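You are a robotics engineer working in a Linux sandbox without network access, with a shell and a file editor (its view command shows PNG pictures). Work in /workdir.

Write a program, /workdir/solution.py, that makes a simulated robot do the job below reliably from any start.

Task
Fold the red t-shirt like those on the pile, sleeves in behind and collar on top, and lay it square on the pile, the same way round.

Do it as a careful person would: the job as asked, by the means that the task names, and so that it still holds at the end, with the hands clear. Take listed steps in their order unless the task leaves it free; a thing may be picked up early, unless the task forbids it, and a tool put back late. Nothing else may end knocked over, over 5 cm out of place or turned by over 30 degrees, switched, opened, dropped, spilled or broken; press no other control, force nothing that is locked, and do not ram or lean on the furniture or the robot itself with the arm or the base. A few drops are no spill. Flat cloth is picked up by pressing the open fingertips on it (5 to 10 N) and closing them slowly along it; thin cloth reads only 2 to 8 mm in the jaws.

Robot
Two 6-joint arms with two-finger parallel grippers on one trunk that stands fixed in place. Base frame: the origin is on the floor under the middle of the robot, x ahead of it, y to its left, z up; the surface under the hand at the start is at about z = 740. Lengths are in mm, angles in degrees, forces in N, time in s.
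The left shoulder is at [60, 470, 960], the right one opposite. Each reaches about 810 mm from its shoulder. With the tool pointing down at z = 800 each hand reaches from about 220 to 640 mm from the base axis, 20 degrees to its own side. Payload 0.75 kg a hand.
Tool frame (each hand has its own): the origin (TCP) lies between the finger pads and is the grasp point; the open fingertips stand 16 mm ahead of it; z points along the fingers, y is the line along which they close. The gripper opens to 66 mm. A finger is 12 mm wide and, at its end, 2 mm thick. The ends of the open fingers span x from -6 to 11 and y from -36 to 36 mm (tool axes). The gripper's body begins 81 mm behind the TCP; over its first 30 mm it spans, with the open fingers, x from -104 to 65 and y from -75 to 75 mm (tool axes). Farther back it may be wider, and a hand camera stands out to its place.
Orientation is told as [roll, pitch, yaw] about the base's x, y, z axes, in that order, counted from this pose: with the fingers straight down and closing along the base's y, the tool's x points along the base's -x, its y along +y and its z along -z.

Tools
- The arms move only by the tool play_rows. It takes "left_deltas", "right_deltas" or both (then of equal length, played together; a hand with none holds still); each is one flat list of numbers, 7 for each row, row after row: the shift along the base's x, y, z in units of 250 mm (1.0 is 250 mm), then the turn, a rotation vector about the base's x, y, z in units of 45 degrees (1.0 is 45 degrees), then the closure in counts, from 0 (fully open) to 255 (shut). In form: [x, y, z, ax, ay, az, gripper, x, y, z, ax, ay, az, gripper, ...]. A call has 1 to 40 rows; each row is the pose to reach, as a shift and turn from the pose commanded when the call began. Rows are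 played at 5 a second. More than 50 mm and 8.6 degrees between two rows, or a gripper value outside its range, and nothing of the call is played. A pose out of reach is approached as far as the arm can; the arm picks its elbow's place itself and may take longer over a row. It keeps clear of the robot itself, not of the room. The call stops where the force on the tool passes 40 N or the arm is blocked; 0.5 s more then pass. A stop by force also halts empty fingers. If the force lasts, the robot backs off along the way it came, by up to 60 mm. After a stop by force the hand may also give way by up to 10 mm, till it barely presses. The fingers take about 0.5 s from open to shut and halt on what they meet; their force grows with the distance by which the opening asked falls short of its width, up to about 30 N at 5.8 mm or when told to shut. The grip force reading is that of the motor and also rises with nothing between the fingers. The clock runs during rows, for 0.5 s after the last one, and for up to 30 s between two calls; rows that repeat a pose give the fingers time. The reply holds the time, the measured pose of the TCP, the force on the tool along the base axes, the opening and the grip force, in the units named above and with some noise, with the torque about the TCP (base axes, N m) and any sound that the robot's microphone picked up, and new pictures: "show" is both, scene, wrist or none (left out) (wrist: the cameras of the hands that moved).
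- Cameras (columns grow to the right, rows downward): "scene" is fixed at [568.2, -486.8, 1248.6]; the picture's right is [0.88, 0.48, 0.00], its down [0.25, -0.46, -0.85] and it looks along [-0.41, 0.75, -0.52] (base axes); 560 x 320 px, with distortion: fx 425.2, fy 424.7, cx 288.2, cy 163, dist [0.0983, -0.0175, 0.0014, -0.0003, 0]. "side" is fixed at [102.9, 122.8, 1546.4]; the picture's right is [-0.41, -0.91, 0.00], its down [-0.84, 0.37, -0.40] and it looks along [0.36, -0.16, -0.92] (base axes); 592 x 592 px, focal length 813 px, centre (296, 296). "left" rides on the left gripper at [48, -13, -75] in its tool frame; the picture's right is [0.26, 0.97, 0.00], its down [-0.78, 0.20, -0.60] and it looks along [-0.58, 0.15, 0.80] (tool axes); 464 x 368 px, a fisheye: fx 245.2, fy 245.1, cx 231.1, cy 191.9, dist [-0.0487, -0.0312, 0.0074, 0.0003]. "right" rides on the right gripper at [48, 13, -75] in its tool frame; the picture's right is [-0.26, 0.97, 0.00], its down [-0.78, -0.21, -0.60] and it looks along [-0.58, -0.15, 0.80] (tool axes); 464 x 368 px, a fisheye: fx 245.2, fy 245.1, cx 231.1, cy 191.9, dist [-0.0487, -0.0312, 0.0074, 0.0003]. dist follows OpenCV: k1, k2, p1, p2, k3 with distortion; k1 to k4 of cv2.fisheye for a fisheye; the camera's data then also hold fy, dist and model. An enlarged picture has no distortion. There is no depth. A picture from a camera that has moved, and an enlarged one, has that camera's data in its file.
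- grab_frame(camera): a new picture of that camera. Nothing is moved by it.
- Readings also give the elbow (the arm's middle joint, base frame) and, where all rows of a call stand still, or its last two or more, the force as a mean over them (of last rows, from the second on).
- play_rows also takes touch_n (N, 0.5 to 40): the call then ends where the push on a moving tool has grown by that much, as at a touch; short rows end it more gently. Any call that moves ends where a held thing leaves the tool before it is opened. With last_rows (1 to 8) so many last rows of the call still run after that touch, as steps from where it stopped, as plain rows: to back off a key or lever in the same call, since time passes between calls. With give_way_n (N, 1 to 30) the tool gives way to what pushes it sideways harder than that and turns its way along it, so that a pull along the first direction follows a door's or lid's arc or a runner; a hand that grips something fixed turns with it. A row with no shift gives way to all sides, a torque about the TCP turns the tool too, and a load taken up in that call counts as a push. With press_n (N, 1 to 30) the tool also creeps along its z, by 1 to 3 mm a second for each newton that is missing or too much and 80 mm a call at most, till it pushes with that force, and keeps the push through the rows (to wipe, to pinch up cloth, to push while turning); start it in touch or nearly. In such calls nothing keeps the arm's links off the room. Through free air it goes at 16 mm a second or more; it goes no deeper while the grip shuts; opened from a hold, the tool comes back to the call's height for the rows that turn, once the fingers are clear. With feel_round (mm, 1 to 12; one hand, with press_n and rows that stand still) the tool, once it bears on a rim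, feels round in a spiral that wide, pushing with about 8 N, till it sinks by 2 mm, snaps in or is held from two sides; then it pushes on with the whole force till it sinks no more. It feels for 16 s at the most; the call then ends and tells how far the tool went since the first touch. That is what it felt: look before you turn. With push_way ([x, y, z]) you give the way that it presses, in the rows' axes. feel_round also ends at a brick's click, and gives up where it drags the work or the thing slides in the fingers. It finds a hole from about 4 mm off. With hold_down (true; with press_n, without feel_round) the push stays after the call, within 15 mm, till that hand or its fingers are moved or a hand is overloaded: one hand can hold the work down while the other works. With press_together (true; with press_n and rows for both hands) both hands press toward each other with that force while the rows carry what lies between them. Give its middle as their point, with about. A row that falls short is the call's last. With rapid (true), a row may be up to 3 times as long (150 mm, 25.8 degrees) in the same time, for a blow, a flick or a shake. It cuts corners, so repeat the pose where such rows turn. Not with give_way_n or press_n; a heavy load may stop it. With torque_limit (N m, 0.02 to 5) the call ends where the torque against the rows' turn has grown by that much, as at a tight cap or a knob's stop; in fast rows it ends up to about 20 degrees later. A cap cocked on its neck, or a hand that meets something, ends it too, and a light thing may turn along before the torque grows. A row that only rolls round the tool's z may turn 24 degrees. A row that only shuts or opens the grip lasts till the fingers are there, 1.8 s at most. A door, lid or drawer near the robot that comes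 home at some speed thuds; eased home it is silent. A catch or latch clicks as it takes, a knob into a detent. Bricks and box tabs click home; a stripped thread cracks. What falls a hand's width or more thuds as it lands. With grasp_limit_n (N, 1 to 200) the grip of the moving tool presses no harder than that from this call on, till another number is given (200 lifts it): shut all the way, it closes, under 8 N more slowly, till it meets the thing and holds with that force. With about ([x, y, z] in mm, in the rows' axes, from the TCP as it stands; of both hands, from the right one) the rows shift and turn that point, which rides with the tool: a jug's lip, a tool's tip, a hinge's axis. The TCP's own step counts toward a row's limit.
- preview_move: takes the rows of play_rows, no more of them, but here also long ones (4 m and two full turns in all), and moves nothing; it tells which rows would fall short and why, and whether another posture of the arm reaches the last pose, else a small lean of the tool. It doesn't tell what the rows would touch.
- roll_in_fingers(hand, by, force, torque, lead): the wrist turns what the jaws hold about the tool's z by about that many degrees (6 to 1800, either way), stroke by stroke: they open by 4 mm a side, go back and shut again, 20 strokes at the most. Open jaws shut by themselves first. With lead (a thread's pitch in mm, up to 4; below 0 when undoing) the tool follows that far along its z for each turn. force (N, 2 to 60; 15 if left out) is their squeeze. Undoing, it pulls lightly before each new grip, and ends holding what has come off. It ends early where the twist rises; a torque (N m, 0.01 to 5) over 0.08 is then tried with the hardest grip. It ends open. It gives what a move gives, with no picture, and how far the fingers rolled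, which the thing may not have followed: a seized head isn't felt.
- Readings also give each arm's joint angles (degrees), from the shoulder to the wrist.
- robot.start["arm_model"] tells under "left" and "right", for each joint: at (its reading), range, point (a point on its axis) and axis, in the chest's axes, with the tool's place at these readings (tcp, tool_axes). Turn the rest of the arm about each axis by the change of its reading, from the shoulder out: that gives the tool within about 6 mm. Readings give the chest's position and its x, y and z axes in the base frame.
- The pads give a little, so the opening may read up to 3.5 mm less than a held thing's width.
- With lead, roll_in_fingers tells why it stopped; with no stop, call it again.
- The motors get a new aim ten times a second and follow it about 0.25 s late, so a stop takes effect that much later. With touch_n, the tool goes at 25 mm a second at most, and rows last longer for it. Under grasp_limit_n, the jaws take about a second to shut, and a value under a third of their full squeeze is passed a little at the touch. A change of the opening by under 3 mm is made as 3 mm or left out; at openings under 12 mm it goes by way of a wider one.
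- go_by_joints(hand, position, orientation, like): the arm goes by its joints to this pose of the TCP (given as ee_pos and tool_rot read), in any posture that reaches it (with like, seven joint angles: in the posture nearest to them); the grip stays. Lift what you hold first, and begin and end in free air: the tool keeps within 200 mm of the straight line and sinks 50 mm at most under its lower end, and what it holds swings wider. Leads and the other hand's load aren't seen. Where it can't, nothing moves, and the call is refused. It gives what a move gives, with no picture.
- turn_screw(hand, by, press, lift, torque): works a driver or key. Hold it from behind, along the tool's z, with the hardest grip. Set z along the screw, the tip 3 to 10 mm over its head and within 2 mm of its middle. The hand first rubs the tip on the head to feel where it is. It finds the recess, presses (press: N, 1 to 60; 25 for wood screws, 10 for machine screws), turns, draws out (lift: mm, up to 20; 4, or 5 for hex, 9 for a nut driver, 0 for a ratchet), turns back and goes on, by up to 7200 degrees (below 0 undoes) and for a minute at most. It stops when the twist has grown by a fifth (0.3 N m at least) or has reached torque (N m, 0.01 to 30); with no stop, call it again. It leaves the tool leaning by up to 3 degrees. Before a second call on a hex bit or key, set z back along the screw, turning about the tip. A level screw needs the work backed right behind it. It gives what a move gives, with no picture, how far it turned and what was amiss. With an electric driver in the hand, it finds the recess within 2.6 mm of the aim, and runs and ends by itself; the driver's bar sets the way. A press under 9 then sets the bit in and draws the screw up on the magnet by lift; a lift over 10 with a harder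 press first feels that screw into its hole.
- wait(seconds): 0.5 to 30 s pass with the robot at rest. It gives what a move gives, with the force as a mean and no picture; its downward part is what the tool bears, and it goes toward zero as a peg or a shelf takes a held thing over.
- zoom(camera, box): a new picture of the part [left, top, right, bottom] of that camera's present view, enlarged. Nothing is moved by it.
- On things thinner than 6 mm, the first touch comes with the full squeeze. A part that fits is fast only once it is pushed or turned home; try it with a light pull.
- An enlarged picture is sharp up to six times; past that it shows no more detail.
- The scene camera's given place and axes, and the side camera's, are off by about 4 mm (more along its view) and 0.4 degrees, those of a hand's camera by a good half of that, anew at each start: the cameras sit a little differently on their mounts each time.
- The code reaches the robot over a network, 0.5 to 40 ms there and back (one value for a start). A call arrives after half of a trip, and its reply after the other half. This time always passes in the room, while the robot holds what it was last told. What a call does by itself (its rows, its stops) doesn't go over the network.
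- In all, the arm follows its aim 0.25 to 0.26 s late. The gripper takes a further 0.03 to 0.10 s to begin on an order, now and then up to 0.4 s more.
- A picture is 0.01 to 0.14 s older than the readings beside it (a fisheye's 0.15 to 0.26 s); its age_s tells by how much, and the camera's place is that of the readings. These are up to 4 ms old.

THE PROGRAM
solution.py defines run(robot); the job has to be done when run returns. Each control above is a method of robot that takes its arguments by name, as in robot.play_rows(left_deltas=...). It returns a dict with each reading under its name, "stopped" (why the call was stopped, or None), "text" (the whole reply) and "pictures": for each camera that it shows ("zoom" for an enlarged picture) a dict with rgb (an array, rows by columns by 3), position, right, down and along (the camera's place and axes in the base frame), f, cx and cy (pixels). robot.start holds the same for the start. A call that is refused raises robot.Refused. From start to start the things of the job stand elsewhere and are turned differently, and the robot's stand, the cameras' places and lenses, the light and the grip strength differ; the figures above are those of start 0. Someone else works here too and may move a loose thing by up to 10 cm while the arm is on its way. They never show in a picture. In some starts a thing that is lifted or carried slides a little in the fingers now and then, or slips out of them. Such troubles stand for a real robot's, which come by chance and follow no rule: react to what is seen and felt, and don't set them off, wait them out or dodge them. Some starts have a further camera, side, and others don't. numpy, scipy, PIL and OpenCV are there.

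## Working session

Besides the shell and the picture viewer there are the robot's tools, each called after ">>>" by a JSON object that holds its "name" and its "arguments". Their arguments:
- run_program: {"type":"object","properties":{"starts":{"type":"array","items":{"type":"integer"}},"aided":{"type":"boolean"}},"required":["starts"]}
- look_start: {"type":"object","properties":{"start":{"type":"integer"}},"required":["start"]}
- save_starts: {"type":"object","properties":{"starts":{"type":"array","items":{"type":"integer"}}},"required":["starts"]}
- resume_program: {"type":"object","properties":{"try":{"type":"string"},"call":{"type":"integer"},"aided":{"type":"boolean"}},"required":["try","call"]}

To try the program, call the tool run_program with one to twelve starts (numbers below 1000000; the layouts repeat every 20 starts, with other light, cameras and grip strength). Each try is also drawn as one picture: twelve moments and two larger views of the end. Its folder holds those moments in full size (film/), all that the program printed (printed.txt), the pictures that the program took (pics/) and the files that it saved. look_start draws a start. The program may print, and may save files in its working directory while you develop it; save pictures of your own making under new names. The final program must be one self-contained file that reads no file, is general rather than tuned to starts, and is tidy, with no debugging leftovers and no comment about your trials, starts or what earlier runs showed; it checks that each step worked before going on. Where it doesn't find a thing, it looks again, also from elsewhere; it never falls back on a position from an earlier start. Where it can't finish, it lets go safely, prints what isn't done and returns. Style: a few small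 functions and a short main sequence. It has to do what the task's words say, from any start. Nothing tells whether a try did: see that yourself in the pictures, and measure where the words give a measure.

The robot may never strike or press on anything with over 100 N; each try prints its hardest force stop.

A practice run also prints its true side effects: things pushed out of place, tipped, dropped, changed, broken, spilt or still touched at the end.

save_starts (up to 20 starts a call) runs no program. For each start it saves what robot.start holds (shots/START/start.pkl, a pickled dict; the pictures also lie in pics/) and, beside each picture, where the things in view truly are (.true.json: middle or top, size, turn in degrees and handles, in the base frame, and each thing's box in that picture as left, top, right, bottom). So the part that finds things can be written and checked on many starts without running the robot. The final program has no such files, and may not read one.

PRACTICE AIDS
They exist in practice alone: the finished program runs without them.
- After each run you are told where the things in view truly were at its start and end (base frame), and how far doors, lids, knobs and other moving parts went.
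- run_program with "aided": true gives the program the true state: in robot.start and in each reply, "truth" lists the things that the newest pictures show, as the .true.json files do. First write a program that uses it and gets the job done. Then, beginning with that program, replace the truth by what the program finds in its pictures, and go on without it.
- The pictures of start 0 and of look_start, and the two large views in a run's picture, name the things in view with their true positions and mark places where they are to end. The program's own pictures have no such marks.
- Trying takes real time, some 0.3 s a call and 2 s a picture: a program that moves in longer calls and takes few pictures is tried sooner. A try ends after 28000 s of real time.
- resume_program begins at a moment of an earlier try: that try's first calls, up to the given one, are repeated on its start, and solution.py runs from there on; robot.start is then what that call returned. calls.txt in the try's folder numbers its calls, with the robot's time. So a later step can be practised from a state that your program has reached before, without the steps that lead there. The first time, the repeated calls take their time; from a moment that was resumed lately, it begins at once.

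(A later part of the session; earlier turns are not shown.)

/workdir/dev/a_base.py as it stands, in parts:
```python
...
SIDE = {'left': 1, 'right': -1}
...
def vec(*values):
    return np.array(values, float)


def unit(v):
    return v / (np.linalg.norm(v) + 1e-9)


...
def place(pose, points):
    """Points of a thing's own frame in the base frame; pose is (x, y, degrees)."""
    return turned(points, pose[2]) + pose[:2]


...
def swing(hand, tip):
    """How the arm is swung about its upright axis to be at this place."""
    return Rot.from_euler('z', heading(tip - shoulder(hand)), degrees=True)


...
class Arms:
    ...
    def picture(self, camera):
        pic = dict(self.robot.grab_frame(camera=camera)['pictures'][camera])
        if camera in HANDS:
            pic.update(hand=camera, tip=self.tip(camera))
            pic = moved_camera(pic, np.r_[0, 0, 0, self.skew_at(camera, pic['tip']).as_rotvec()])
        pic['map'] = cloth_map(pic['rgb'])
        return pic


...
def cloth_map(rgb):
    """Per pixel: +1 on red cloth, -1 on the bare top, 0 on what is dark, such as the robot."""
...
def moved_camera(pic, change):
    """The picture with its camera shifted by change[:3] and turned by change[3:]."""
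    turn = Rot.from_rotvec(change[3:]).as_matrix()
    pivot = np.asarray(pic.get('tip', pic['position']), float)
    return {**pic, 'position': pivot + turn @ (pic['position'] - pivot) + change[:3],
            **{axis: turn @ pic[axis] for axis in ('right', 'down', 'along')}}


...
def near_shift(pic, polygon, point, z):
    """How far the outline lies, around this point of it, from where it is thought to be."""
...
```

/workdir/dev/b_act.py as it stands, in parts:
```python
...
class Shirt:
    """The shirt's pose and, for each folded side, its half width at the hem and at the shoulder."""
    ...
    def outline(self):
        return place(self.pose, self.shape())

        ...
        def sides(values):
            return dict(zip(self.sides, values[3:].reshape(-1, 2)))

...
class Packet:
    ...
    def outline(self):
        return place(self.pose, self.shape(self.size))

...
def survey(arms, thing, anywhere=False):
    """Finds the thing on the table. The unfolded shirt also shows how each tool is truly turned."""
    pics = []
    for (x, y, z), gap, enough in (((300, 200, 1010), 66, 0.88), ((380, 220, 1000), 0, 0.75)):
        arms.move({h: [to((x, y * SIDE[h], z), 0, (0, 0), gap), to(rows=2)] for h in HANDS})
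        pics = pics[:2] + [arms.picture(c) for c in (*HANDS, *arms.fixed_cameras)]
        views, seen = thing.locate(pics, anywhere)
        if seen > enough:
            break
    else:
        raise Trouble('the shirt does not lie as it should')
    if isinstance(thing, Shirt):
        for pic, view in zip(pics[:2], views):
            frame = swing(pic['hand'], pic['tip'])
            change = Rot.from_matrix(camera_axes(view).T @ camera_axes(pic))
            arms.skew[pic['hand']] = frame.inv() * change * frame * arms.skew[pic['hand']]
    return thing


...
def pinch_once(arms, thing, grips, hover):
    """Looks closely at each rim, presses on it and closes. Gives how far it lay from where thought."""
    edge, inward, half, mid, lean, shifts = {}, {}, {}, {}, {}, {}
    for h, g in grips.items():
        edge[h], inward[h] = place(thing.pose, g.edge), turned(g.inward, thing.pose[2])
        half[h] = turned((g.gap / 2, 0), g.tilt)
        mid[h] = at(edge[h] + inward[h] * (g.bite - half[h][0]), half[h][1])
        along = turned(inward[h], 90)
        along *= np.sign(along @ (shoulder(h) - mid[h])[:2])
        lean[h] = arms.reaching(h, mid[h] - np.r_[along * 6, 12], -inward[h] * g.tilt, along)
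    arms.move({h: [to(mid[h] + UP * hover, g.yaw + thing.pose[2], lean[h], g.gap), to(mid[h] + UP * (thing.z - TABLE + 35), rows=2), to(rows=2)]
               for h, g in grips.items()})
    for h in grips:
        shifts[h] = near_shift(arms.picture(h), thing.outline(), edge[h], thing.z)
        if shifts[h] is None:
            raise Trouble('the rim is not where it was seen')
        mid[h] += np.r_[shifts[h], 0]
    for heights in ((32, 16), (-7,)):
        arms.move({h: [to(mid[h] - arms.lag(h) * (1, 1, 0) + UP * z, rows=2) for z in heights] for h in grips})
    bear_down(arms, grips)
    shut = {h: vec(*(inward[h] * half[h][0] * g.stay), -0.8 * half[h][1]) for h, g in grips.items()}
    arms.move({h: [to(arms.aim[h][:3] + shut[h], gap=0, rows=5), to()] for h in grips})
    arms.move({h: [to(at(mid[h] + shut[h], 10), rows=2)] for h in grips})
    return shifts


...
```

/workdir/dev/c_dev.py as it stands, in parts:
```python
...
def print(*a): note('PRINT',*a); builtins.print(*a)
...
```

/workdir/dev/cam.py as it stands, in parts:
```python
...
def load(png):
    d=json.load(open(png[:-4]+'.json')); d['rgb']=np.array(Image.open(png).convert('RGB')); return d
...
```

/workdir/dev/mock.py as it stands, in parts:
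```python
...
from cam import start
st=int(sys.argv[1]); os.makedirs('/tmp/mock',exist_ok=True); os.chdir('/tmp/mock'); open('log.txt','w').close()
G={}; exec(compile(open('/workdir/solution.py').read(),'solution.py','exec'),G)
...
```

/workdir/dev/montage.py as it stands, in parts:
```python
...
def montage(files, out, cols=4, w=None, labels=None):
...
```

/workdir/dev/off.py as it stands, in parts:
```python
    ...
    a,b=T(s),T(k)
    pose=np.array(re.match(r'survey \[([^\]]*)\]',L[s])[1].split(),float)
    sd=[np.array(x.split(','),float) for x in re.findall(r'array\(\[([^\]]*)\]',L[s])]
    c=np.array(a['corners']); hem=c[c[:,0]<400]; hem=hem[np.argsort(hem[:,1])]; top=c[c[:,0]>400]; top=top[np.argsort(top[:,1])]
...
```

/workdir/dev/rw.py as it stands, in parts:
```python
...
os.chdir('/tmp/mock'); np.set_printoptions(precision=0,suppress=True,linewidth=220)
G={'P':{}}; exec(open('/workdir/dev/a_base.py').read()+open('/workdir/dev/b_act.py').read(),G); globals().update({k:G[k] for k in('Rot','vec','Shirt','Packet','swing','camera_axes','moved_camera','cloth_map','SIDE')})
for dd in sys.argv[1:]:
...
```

View /workdir/dev/m2.png

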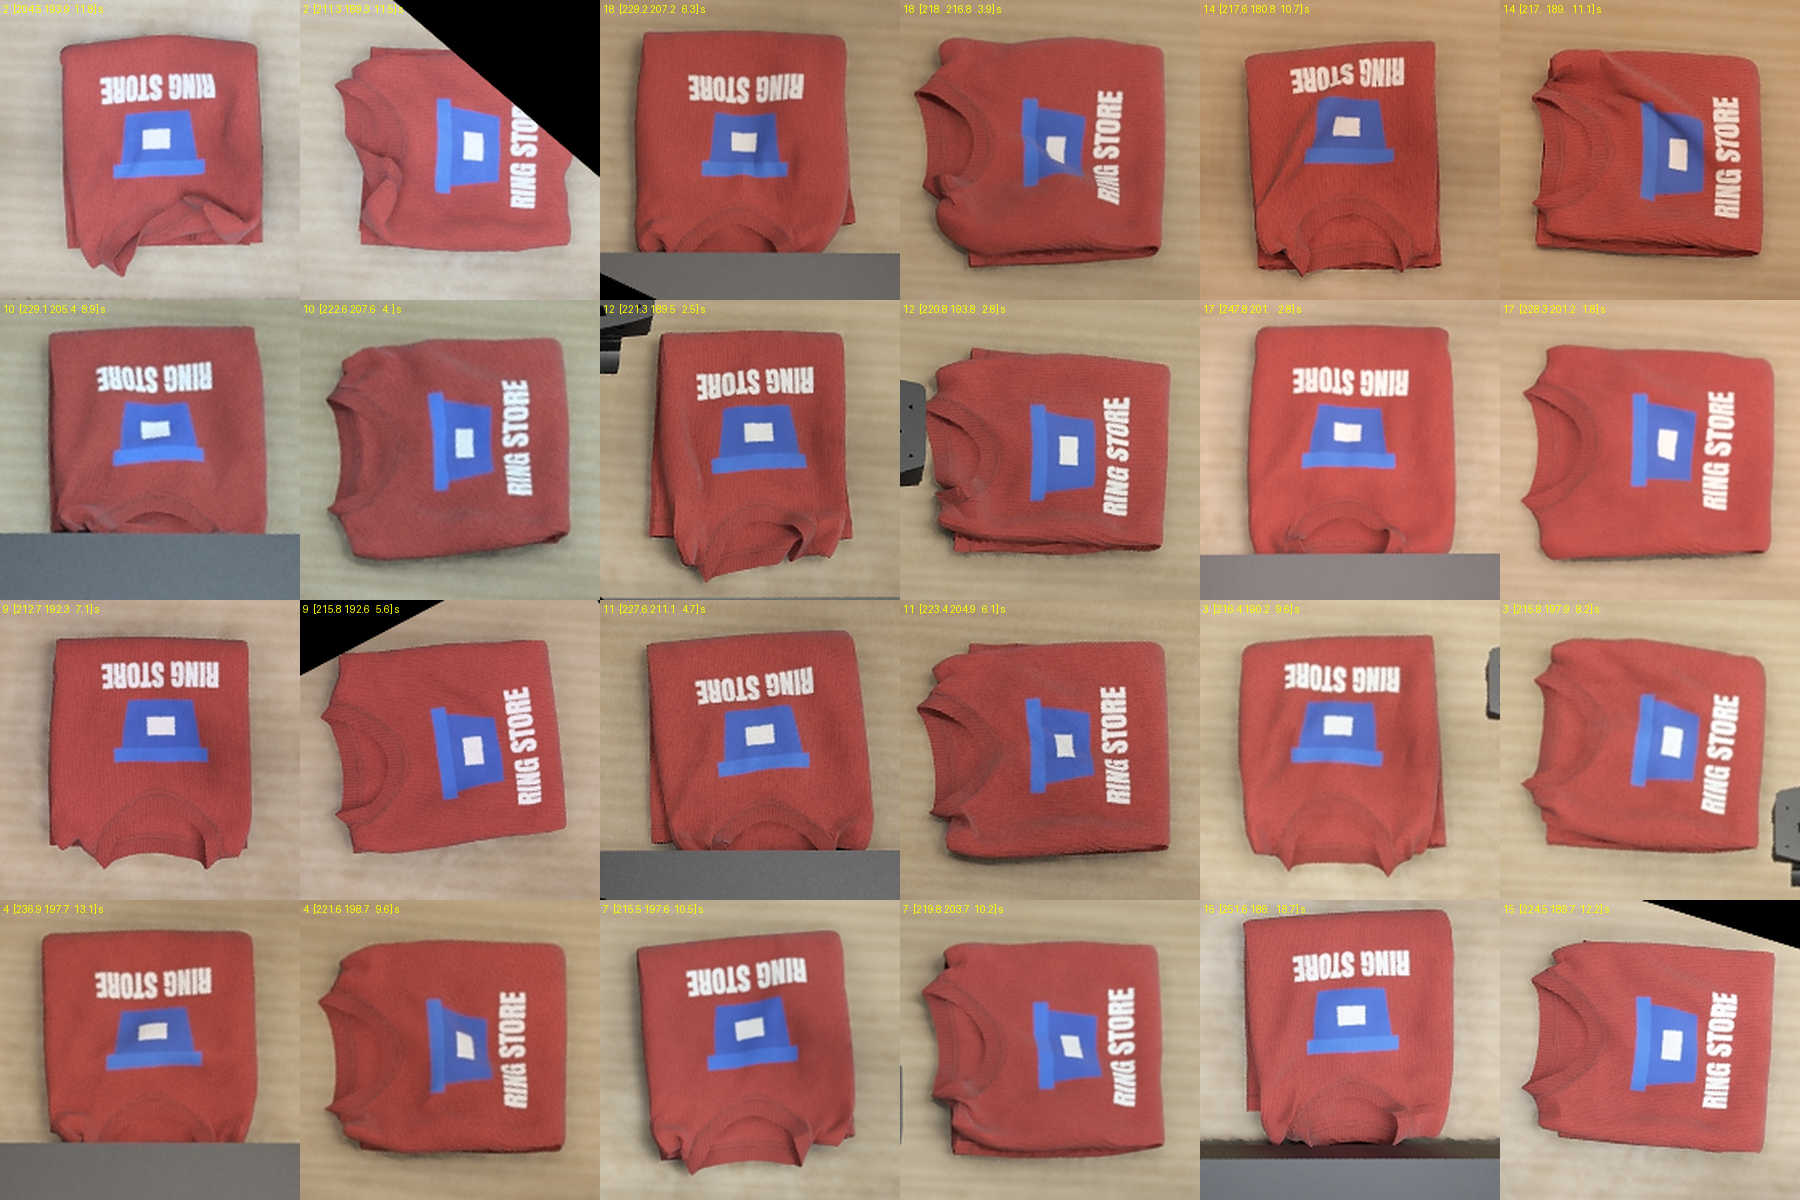

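View /workdir/dev/m1.png

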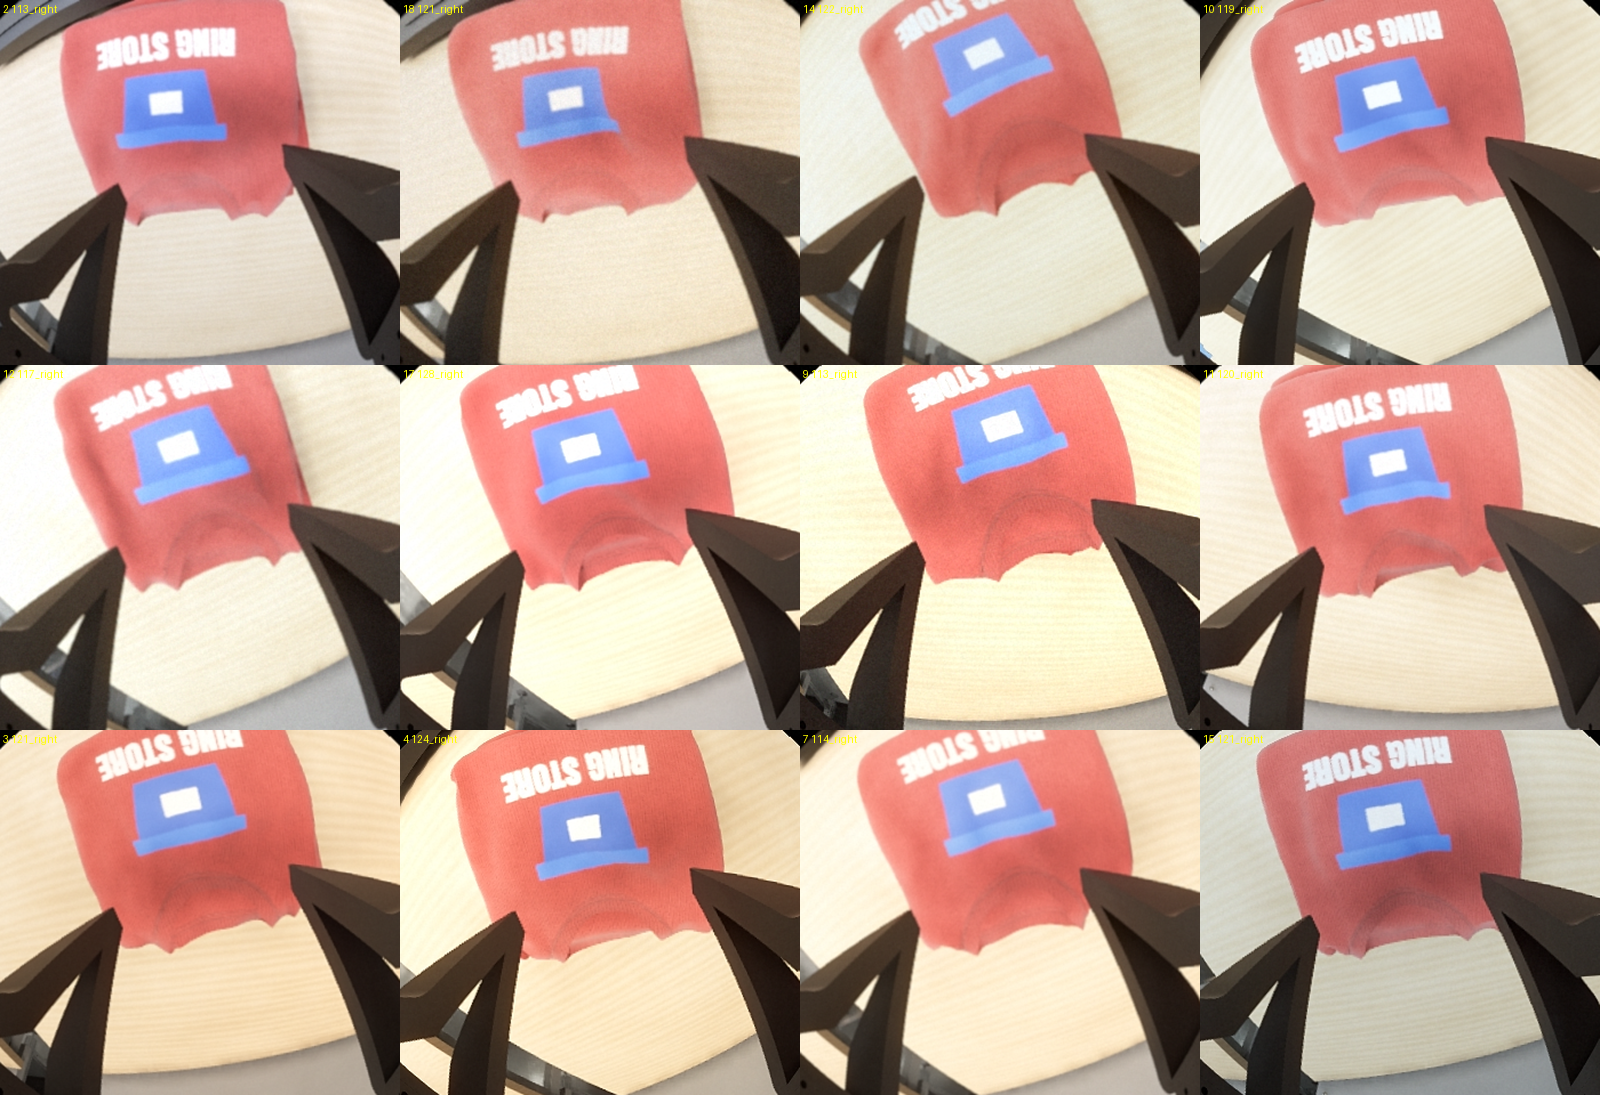

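```bash
cd /workdir/dev; cat > mf.py <<'E'
import sys,glob,re,ast
from cam import *; from montage import montage
ims=[];L=[]
for st in sys.argv[2:]:
    d=f'/workdir/runs/{sys.argv[1]}_start{st}/'; fs=sorted(glob.glob(d+'pics/*.png'))
    k=[i for i,f in enumerate(fs) if f.endswith('side.png') and fs[i-1].endswith('right.png') and fs[i-2].endswith('left.png')]
    for i in k[-2:]:
        for f in fs[i-2:i]: ims.append(load(f)['rgb']); L.append(st+' '+f[-13:])
montage(ims,'/workdir/dev/m1.png',4,400,L)
E
python3 mf.py 019 3 7 11; for s in 2 14 12 9 3 7 18 10 17 11 4 15; do python3 - <<E
import ast,numpy as np
L=open('/workdir/runs/019_start$s/log.txt').read().split('\n'); k=[i for i,l in enumerate(L) if l.startswith('PEEK')][0]
T=[(i,ast.literal_eval(l[9:])) for i,l in enumerate(L) if l.startswith('TRUE red')]
j=max(n for n,(i,t) in enumerate(T) if i<k)
print($s,[np.array(t['own_corners'])[:2,:2].mean(0).round().tolist() for i,t in T[j-2:j+3]])
E
done
```

```text
2 [[206.0, -18.0], [242.0, -12.0], [242.0, -11.0], [242.0, -11.0], [242.0, -12.0]]
14 [[194.0, -20.0], [239.0, -16.0], [239.0, -16.0], [239.0, -16.0], [238.0, -16.0]]
12 [[202.0, -26.0], [248.0, -18.0], [246.0, -18.0], [247.0, -18.0], [246.0, -18.0]]
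9 [[198.0, -31.0], [242.0, -22.0], [242.0, -22.0], [242.0, -22.0], [242.0, -20.0]]
3 [[200.0, -22.0], [248.0, -34.0], [248.0, -33.0], [248.0, -32.0], [248.0, -31.0]]
7 [[195.0, -40.0], [240.0, -44.0], [240.0, -44.0], [240.0, -44.0], [238.0, -43.0]]
18 [[200.0, -23.0], [228.0, -32.0], [218.0, -32.0], [218.0, -32.0], [215.0, -33.0]]
10 [[195.0, -30.0], [221.0, -21.0], [206.0, -20.0], [206.0, -21.0], [200.0, -20.0]]
17 [[194.0, -0.0], [216.0, -2.0], [215.0, -2.0], [216.0, -2.0], [216.0, -7.0]]
11 [[199.0, -38.0], [220.0, -32.0], [212.0, -32.0], [212.0, -32.0], [204.0, -33.0]]
4 [[194.0, -24.0], [217.0, -24.0], [204.0, -22.0], [204.0, -22.0], [202.0, -24.0]]
15 [[202.0, -20.0], [222.0, -19.0], [214.0, -16.0], [214.0, -15.0], [210.0, -14.0]]
```

View /workdir/dev/m1.png

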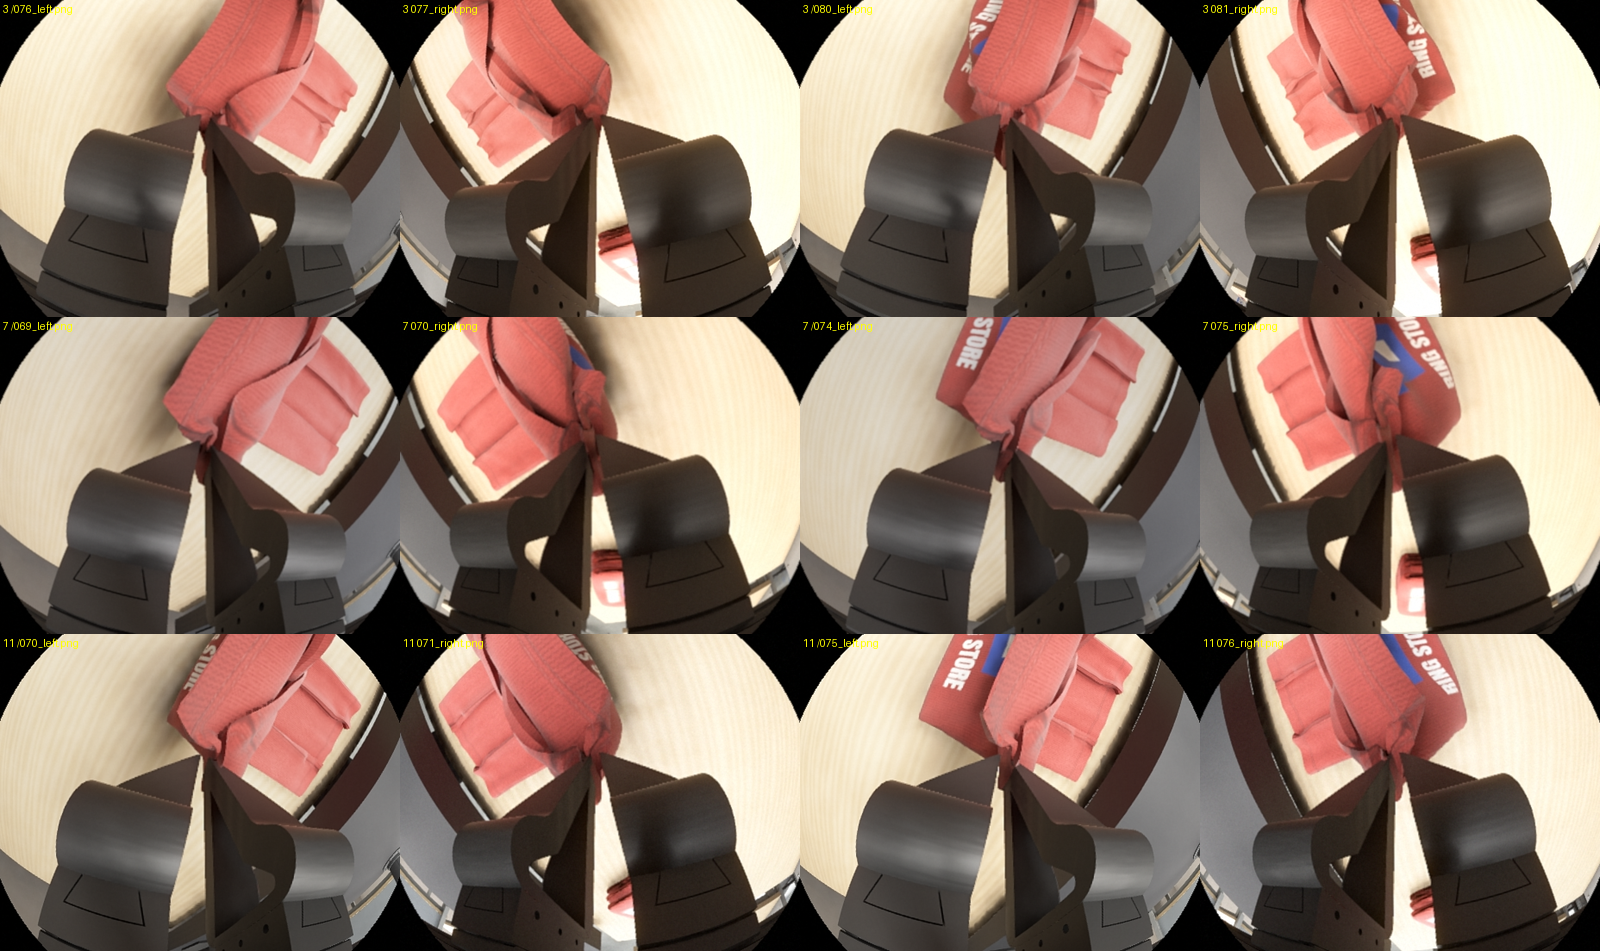

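```bash
cd /workdir/dev; cat > hm.py <<'E'
import sys,glob,re,os,ast,numpy as np
from cam import load
os.chdir('/tmp/mock'); np.set_printoptions(precision=0,suppress=True,linewidth=220)
G={'P':{}}; exec(open('/workdir/dev/a_base.py').read()+open('/workdir/dev/b_act.py').read(),G); globals().update({k:G[k] for k in('Rot','vec','Shirt','Packet','swing','camera_axes','moved_camera','cloth_map','SIDE','place','near_shift','unit')})
for st in sys.argv[2:]:
    d=f'/workdir/runs/{sys.argv[1]}_start{st}/'; fs=sorted(glob.glob(d+'pics/*.png')); L=open(d+'log.txt').read().split('\n')
    k=[i for i,f in enumerate(fs) if f.endswith('side.png') and fs[i-1].endswith('right.png') and fs[i-2].endswith('left.png')][-2:]
    pk=[i for i,l in enumerate(L) if l.startswith('PEEK')][-2:]
    s=[i for i,l in enumerate(L) if l.startswith('survey') and "'left'" in l and "'right'" in l][-1]
    pose=np.array(re.match(r'survey \[([^\]]*)\]',L[s])[1].split(),float); sd=[np.array(x.split(','),float) for x in re.findall(r'array\(\[([^\]]*)\]',L[s])]
    ho,to_=(sd[1]-sd[0])/2; axis=unit(vec(420,to_-ho)); pull=0 if "'pull': 0" in L[0] else 1
    pose=vec(*place(pose,axis*(245-pose[0])*pull),pose[2]); sh=Shirt(pose,{'right':sd[0],'left':sd[1]}); out=[]
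    for i,j in zip(k,pk):
        sk,tp=ast.literal_eval('('+L[j][5:].replace(']] [[',']],[[')+')'); t=ast.literal_eval(L[j-1][9:]); c=np.array(t['corners']); c=c[np.argsort(c[:,0])[:2]]; c=c[np.argsort(-c[:,1])][:,:2]
        r=[];e=[]
        for n,(h,f) in enumerate(zip(('left','right'),fs[i-2:i])):
            p={k:(np.array(v) if isinstance(v,list) else v) for k,v in load(f).items()}; tip=vec(*tp[n]); p.update(hand=h,tip=tip)
            p=moved_camera(p,np.r_[0,0,0,(swing(h,tip)*Rot.from_rotvec(np.radians(sk[n]))*swing(h,tip).inv()).as_rotvec()]); p['map']=cloth_map(p['rgb'])
            q=place(pose,vec(0,SIDE[h]*sh.sides[h][0])); z=near_shift(p,sh.outline(),q,sh.z)
            r.append(z); e.append(None if z is None else q+z-c[n])
        out.append(f'shift {r[0]}{r[1]} err {e[0]}{e[1]}')
    print(st,pull,' | '.join(out))
E
python3 hm.py 019 2 14 12 9 3 7 18 10 17 11 4 15
```

```text
2 1 shift [-22.  14.][-32.   6.] err [-10.  13.][-18.  -3.] | shift [-15.  11.][-23.   4.] err [-3.  9.][-9. -4.]
14 1 shift [-15.   6.][-14.  -2.] err [-2.  1.][-1. -2.] | shift [-12.   9.][-20.   2.] err [-0.  3.][-7.  2.]
12 1 shift [-16.  16.][-22.  -6.] err [-15.   5.][-14.  -9.] | shift [-7. 11.][-13.  -1.] err [-6.  1.][-5. -4.]
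9 1 shift [-16.  18.][-14.  -8.] err [-14.   8.][-8.  0.] | shift [-13.  11.][-10.  -5.] err [-11.   1.][-4.  3.]
3 1 shift [-23. -12.][-15. -15.] err [-17.   2.][-15.  -3.] | shift [-16. -14.][-11. -11.] err [-11.  -3.][-11.   0.]
7 1 shift [-28.  -4.][-13. -15.] err [-17.  -2.][-9. -3.] | shift [-23.  -3.][-12. -14.] err [-12.  -2.][-9. -2.]
18 0 shift [  4. -12.][24. -9.] err [-12.  -5.][-3. -0.] | shift [  1. -13.][ 24. -11.] err [-15.  -6.][-3. -1.]
10 0 shift [3. 8.][-4. 10.] err [-11.  -3.][-14.   3.] | shift [4. 8.][-3. 10.] err [-10.  -3.][-13.   3.]
17 0 shift [17. -4.][14.  2.] err [-0. -7.][-8. -1.] | shift [18. -3.][17.  1.] err [ 1. -5.][-5. -2.]
11 0 shift [-0. 15.][-9.  5.] err [-10.   1.][-14.   2.] | shift [ 4. 15.][-6.  5.] err [-6.  1.][-10.   2.]
4 0 shift [ 3. -8.][-1. -8.] err [ -6. -12.][-11.  -4.] | shift [ 1. -6.][ 0. -7.] err [ -8. -10.][-9. -2.]
15 0 shift [13. 12.][-3. -4.] err [-2.  7.][-14.  -3.] | shift [11. 12.][ 1. -5.] err [-4.  7.][-10.  -5.]
```

```bash
cd /workdir/dev; cat te.py; cat > ck.py <<'E'
import sys,re,ast,numpy as np
np.set_printoptions(precision=0,suppress=True,linewidth=250,sign=' ')
def rot(v,a): c,s=np.cos(np.radians(a)),np.sin(np.radians(a)); return np.asarray(v,float)@np.array([[c,s],[-s,c]])
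for st in sys.argv[2:]:
    L=open(f'/workdir/runs/{sys.argv[1]}_start{st}/log.txt').read().split('\n')
    t=[i for i,l in enumerate(L) if l.startswith('tow')]
    if not t: print(st,'no tow'); continue
    arr=lambda l: [np.array(x.split(),float) for x in re.findall(r'\[([^\]]*)\]',l)]
    pile=arr(L[t[-1]])[1]; top=lambda l: np.array([*ast.literal_eval(re.search(r'\[.*\]',l)[0])[:2],float(l.split()[-2])])
    T0=top([l for l in L[:t[-1]] if l.startswith('TRUE top')][-1]); out=[]
    for i in range(t[-1],len(L)):
        if L[i].startswith('nudge'): out.append('   '+L[i])
        if L[i].startswith('pile'):
            p,size=arr(L[i]); red=[l for l in L[i:] if l.startswith('TRUE red')][0]; T=top([l for l in L[i:] if l.startswith('TRUE top')][0]); r=ast.literal_eval(red[9:])
            c=rot(np.array(r['corners'])[:,:2]-T0[:2],-T0[2]); c=c[np.argsort(np.arctan2(c[:,1],c[:,0]))]; RR,FR,FL,RL=c
            a=np.degrees(np.arctan2(*(FR+FL-RR-RL)[::-1])); b=np.degrees(np.arctan2(*(FL+RL-FR-RR)[::-1]))-90
            out.append(f"{st:>3} est {rot(p[:2]-pile[:2],-pile[2])} {p[2]-pile[2]:5.1f} size {size} {L[i].split()[-1]} | true {c.mean(0)+(11,0)} ang {a:4.0f} {b:4.0f} RR{RR} FR{FR} FL{FL} RL{RL} h {r['top_z']-802:.0f} | top {rot(T[:2]-T0[:2],-T0[2])} {T[2]-T0[2]:.0f}".replace('. ',' ').replace('.]',']'))
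    print('\n'.join(out))
E
python3 ck.py 019 2 18 14 10 12 17 9 11 3 4 7 15;  python3 ck.py 017 0 1 2 5 6 8 11 13 14 16
```

```text
import sys,numpy as np,ast,re
np.set_printoptions(precision=0,suppress=True,linewidth=200)
run=sys.argv[1]
for st in sys.argv[2:]:
    L=open(f'/workdir/runs/{run}_start{st}/log.txt').read().split('\n')
    red=[ast.literal_eval(l[9:]) for l in L if l.startswith('TRUE red')]; top=[l for l in L if l.startswith('TRUE top')]
    if len(top)<3: print(st,'no tow',[l for l in L if 'ABORT' in l]); continue
    T=[(np.array(ast.literal_eval(re.search(r'\[.*\]',l).group()))[:2],float(l.split()[-2])) for l in top]
    c,a=T[0]; a=np.radians(a); R=np.array([[np.cos(a),-np.sin(a)],[np.sin(a),np.cos(a)]]); f=lambda p:(np.array(p)[...,:2]-c)@R
    r=red[-1]; q=f(r['corners']); q=q[np.argsort(np.arctan2(q[:,1],q[:,0]))]
    ang=np.degrees(np.arctan2(*((q[1]+q[2]-q[0]-q[3])[::-1])))
    neck=[v for k,v in r.items() if 'top' in k and k!='top_z']
    print(f"{st:>4} RR{q[0]} FR{q[1]} FL{q[2]} RL{q[3]} ang {ang:.0f} mid{f(r['centre'])} h {r['top_z']-802:.0f} hem{f(r['own_corners'][:2]).ravel()} neck{f(neck[0]) if neck else ''} | top moved {np.linalg.norm(T[-1][0]-c):.0f} {T[-1][1]-T[0][1]:.0f}")
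  2 est [ -5 -15]  -4.5 size [230 207  -1] 0.64 | true [ 11 -16] ang   -5   -7 RR[-107  -99] FR[  85 -120] FL[ 107   70] RL[-86  84] h 33 | top [-6 -3] -2
 18 est [ -1 -17]  -2.1 size [ 233  199    9] 0.67 | true [  5 -19] ang   -9   -7 RR[-116  -96] FR[  80 -131] FL[ 105   61] RL[-91  89] h 41 | top [-10  -7] -4
 14 est [-4 -2]   8.1 size [215 191  -0] 0.96 | true [-4  3] ang    9   10 RR[-92 -93] FR[ 92 -75] FL[  73  110] RL[-133   68] h 35 | top [ 0  0] 0
 10 est [ 5 -9]  -1.7 size [ 222  220    2] 1.0 | true [12 -6] ang   -0   -0 RR[-99 -96] FR[ 101 -108] FL[ 101   94] RL[-98  84] h 33 | top [-12  -8] -3
 12 est [-7 -6]   4.1 size [ 224  190    0] 0.82 | true [-4  2] ang    5    7 RR[-108  -87] FR[100 -78] FL[  72  100] RL[-121   73] h 36 | top [-4 -5] -1
 17 est [-10   8]   2.3 size [220 211  -2] 0.78 | true [-9  9] ang    3    5 RR[-117  -80] FR[ 92 -90] FL[  71  117] RL[-128   87] h 36 | top [-3 -2] -1
  9 est [-10  10]   4.4 size [218 210  -2] 0.84 | true [-5 11] ang    3    2 RR[-109  -77] FR[ 82 -84] FL[  84  114] RL[-121   89] h 35 | top [-1 -1] 0
 11 est [ 3 -2]  -3.5 size [ 223  209    3] 0.95 | true [12 -4] ang   -5   -3 RR[-105  -86] FR[  98 -109] FL[ 106   83] RL[-95  96] h 33 | top [-13  -8] -3
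  3 est [-1  1]   0.8 size [217 208  -1] 0.93 | true [-3  4] ang    3    5 RR[-103  -85] FR[ 89 -96] FL[  75  113] RL[-119   82] h 32 | top [-3 -3] 0
  4 est [ 3 -8]  -3.6 size [220 221  -2] 1.0 | true [11 -8] ang   -5   -4 RR[-108  -90] FR[  94 -115] FL[ 105   83] RL[-92  91] h 35 | top [-9 -8] -4
  7 est [-4  3]   3.6 size [ 216  204    3] 0.98 | true [-2  2] ang    4    5 RR[-101  -94] FR[ 90 -92] FL[  78  109] RL[-120   86] h 38 | top [-3 -3] 0
 15 est [ 1  1]  -3.3 size [ 222  199    9] 0.76 | true [ 3 -4] ang   -3   -3 RR[-116  -90] FR[ 91 -97] FL[ 99  78] RL[-105   94] h 33 | top [-7 -8] -3
  0 est [ 3 -8]  -3.0 size [ 220  208    6] 0.96 | true [ 3 -4] ang   -1   -1 RR[-106  -92] FR[  86 -108] FL[ 90  95] RL[-101   87] h 33 | top [-6 -4] -1
  1 est [-3 -7]  -0.1 size [ 224  204    2] 0.96 | true [ 1 -5] ang    1   -0 RR[-109  -90] FR[  88 -101] FL[ 89  94] RL[-110   77] h 34 | top [-1 -1] 0
  2 est [-1  3]   4.6 size [ 217  193   12] 0.69 | true [-0 10] ang    8    6 RR[-102  -92] FR[ 99 -69] FL[  72  114] RL[-115   86] h 34 | top [-12 -12] 3
  5 est [  6 -10]   2.0 size [226 206  -0] 0.87 | true [ 11 -10] ang    1    4 RR[-91 -98] FR[104 -94] FL[ 102   79] RL[-113   74] h 34 | top [-7 -6] -2
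  6 est [ -8 -10]   1.4 size [ 229  211    4] 0.87 | true [-8 -4] ang    1    2 RR[-114  -92] FR[  84 -103] FL[ 76  98] RL[-121   82] h 37 | top [-6 -5] -1
  8 est [  6 -15]  -2.1 size [227 214  -1] 0.95 | true [  9 -12] ang   -4   -4 RR[-103  -84] FR[  86 -124] FL[ 104   88] RL[-96  73] h 36 | top [-7 -4] -3
 11 est [-9  8]   6.6 size [ 223  211    5] 0.95 | true [ 1  6] ang    4    4 RR[-104  -92] FR[ 97 -84] FL[  88  110] RL[-120   90] h 36 | top [-3 -3] 0
 13 est [-3 -4]   1.7 size [ 221  214    6] 0.91 | true [ 2  3] ang    3    2 RR[-106  -91] FR[ 95 -85] FL[  93  102] RL[-119   86] h 35 | top [-6 -5] -1
 14 est [  3 -17]  -2.9 size [220 232  -7] 1.0 | true [  6 -15] ang   -5   -5 RR[-105  -97] FR[  76 -131] FL[ 105   87] RL[-97  83] h 37 | top [-10  -9] -4
 16 est [-4 -9]  -0.4 size [ 231  217    3] 0.93 | true [ 6 -2] ang   -0   -2 RR[-107  -91] FR[  91 -100] FL[ 92  95] RL[-97  88] h 33 | top [-20 -14] -6
```

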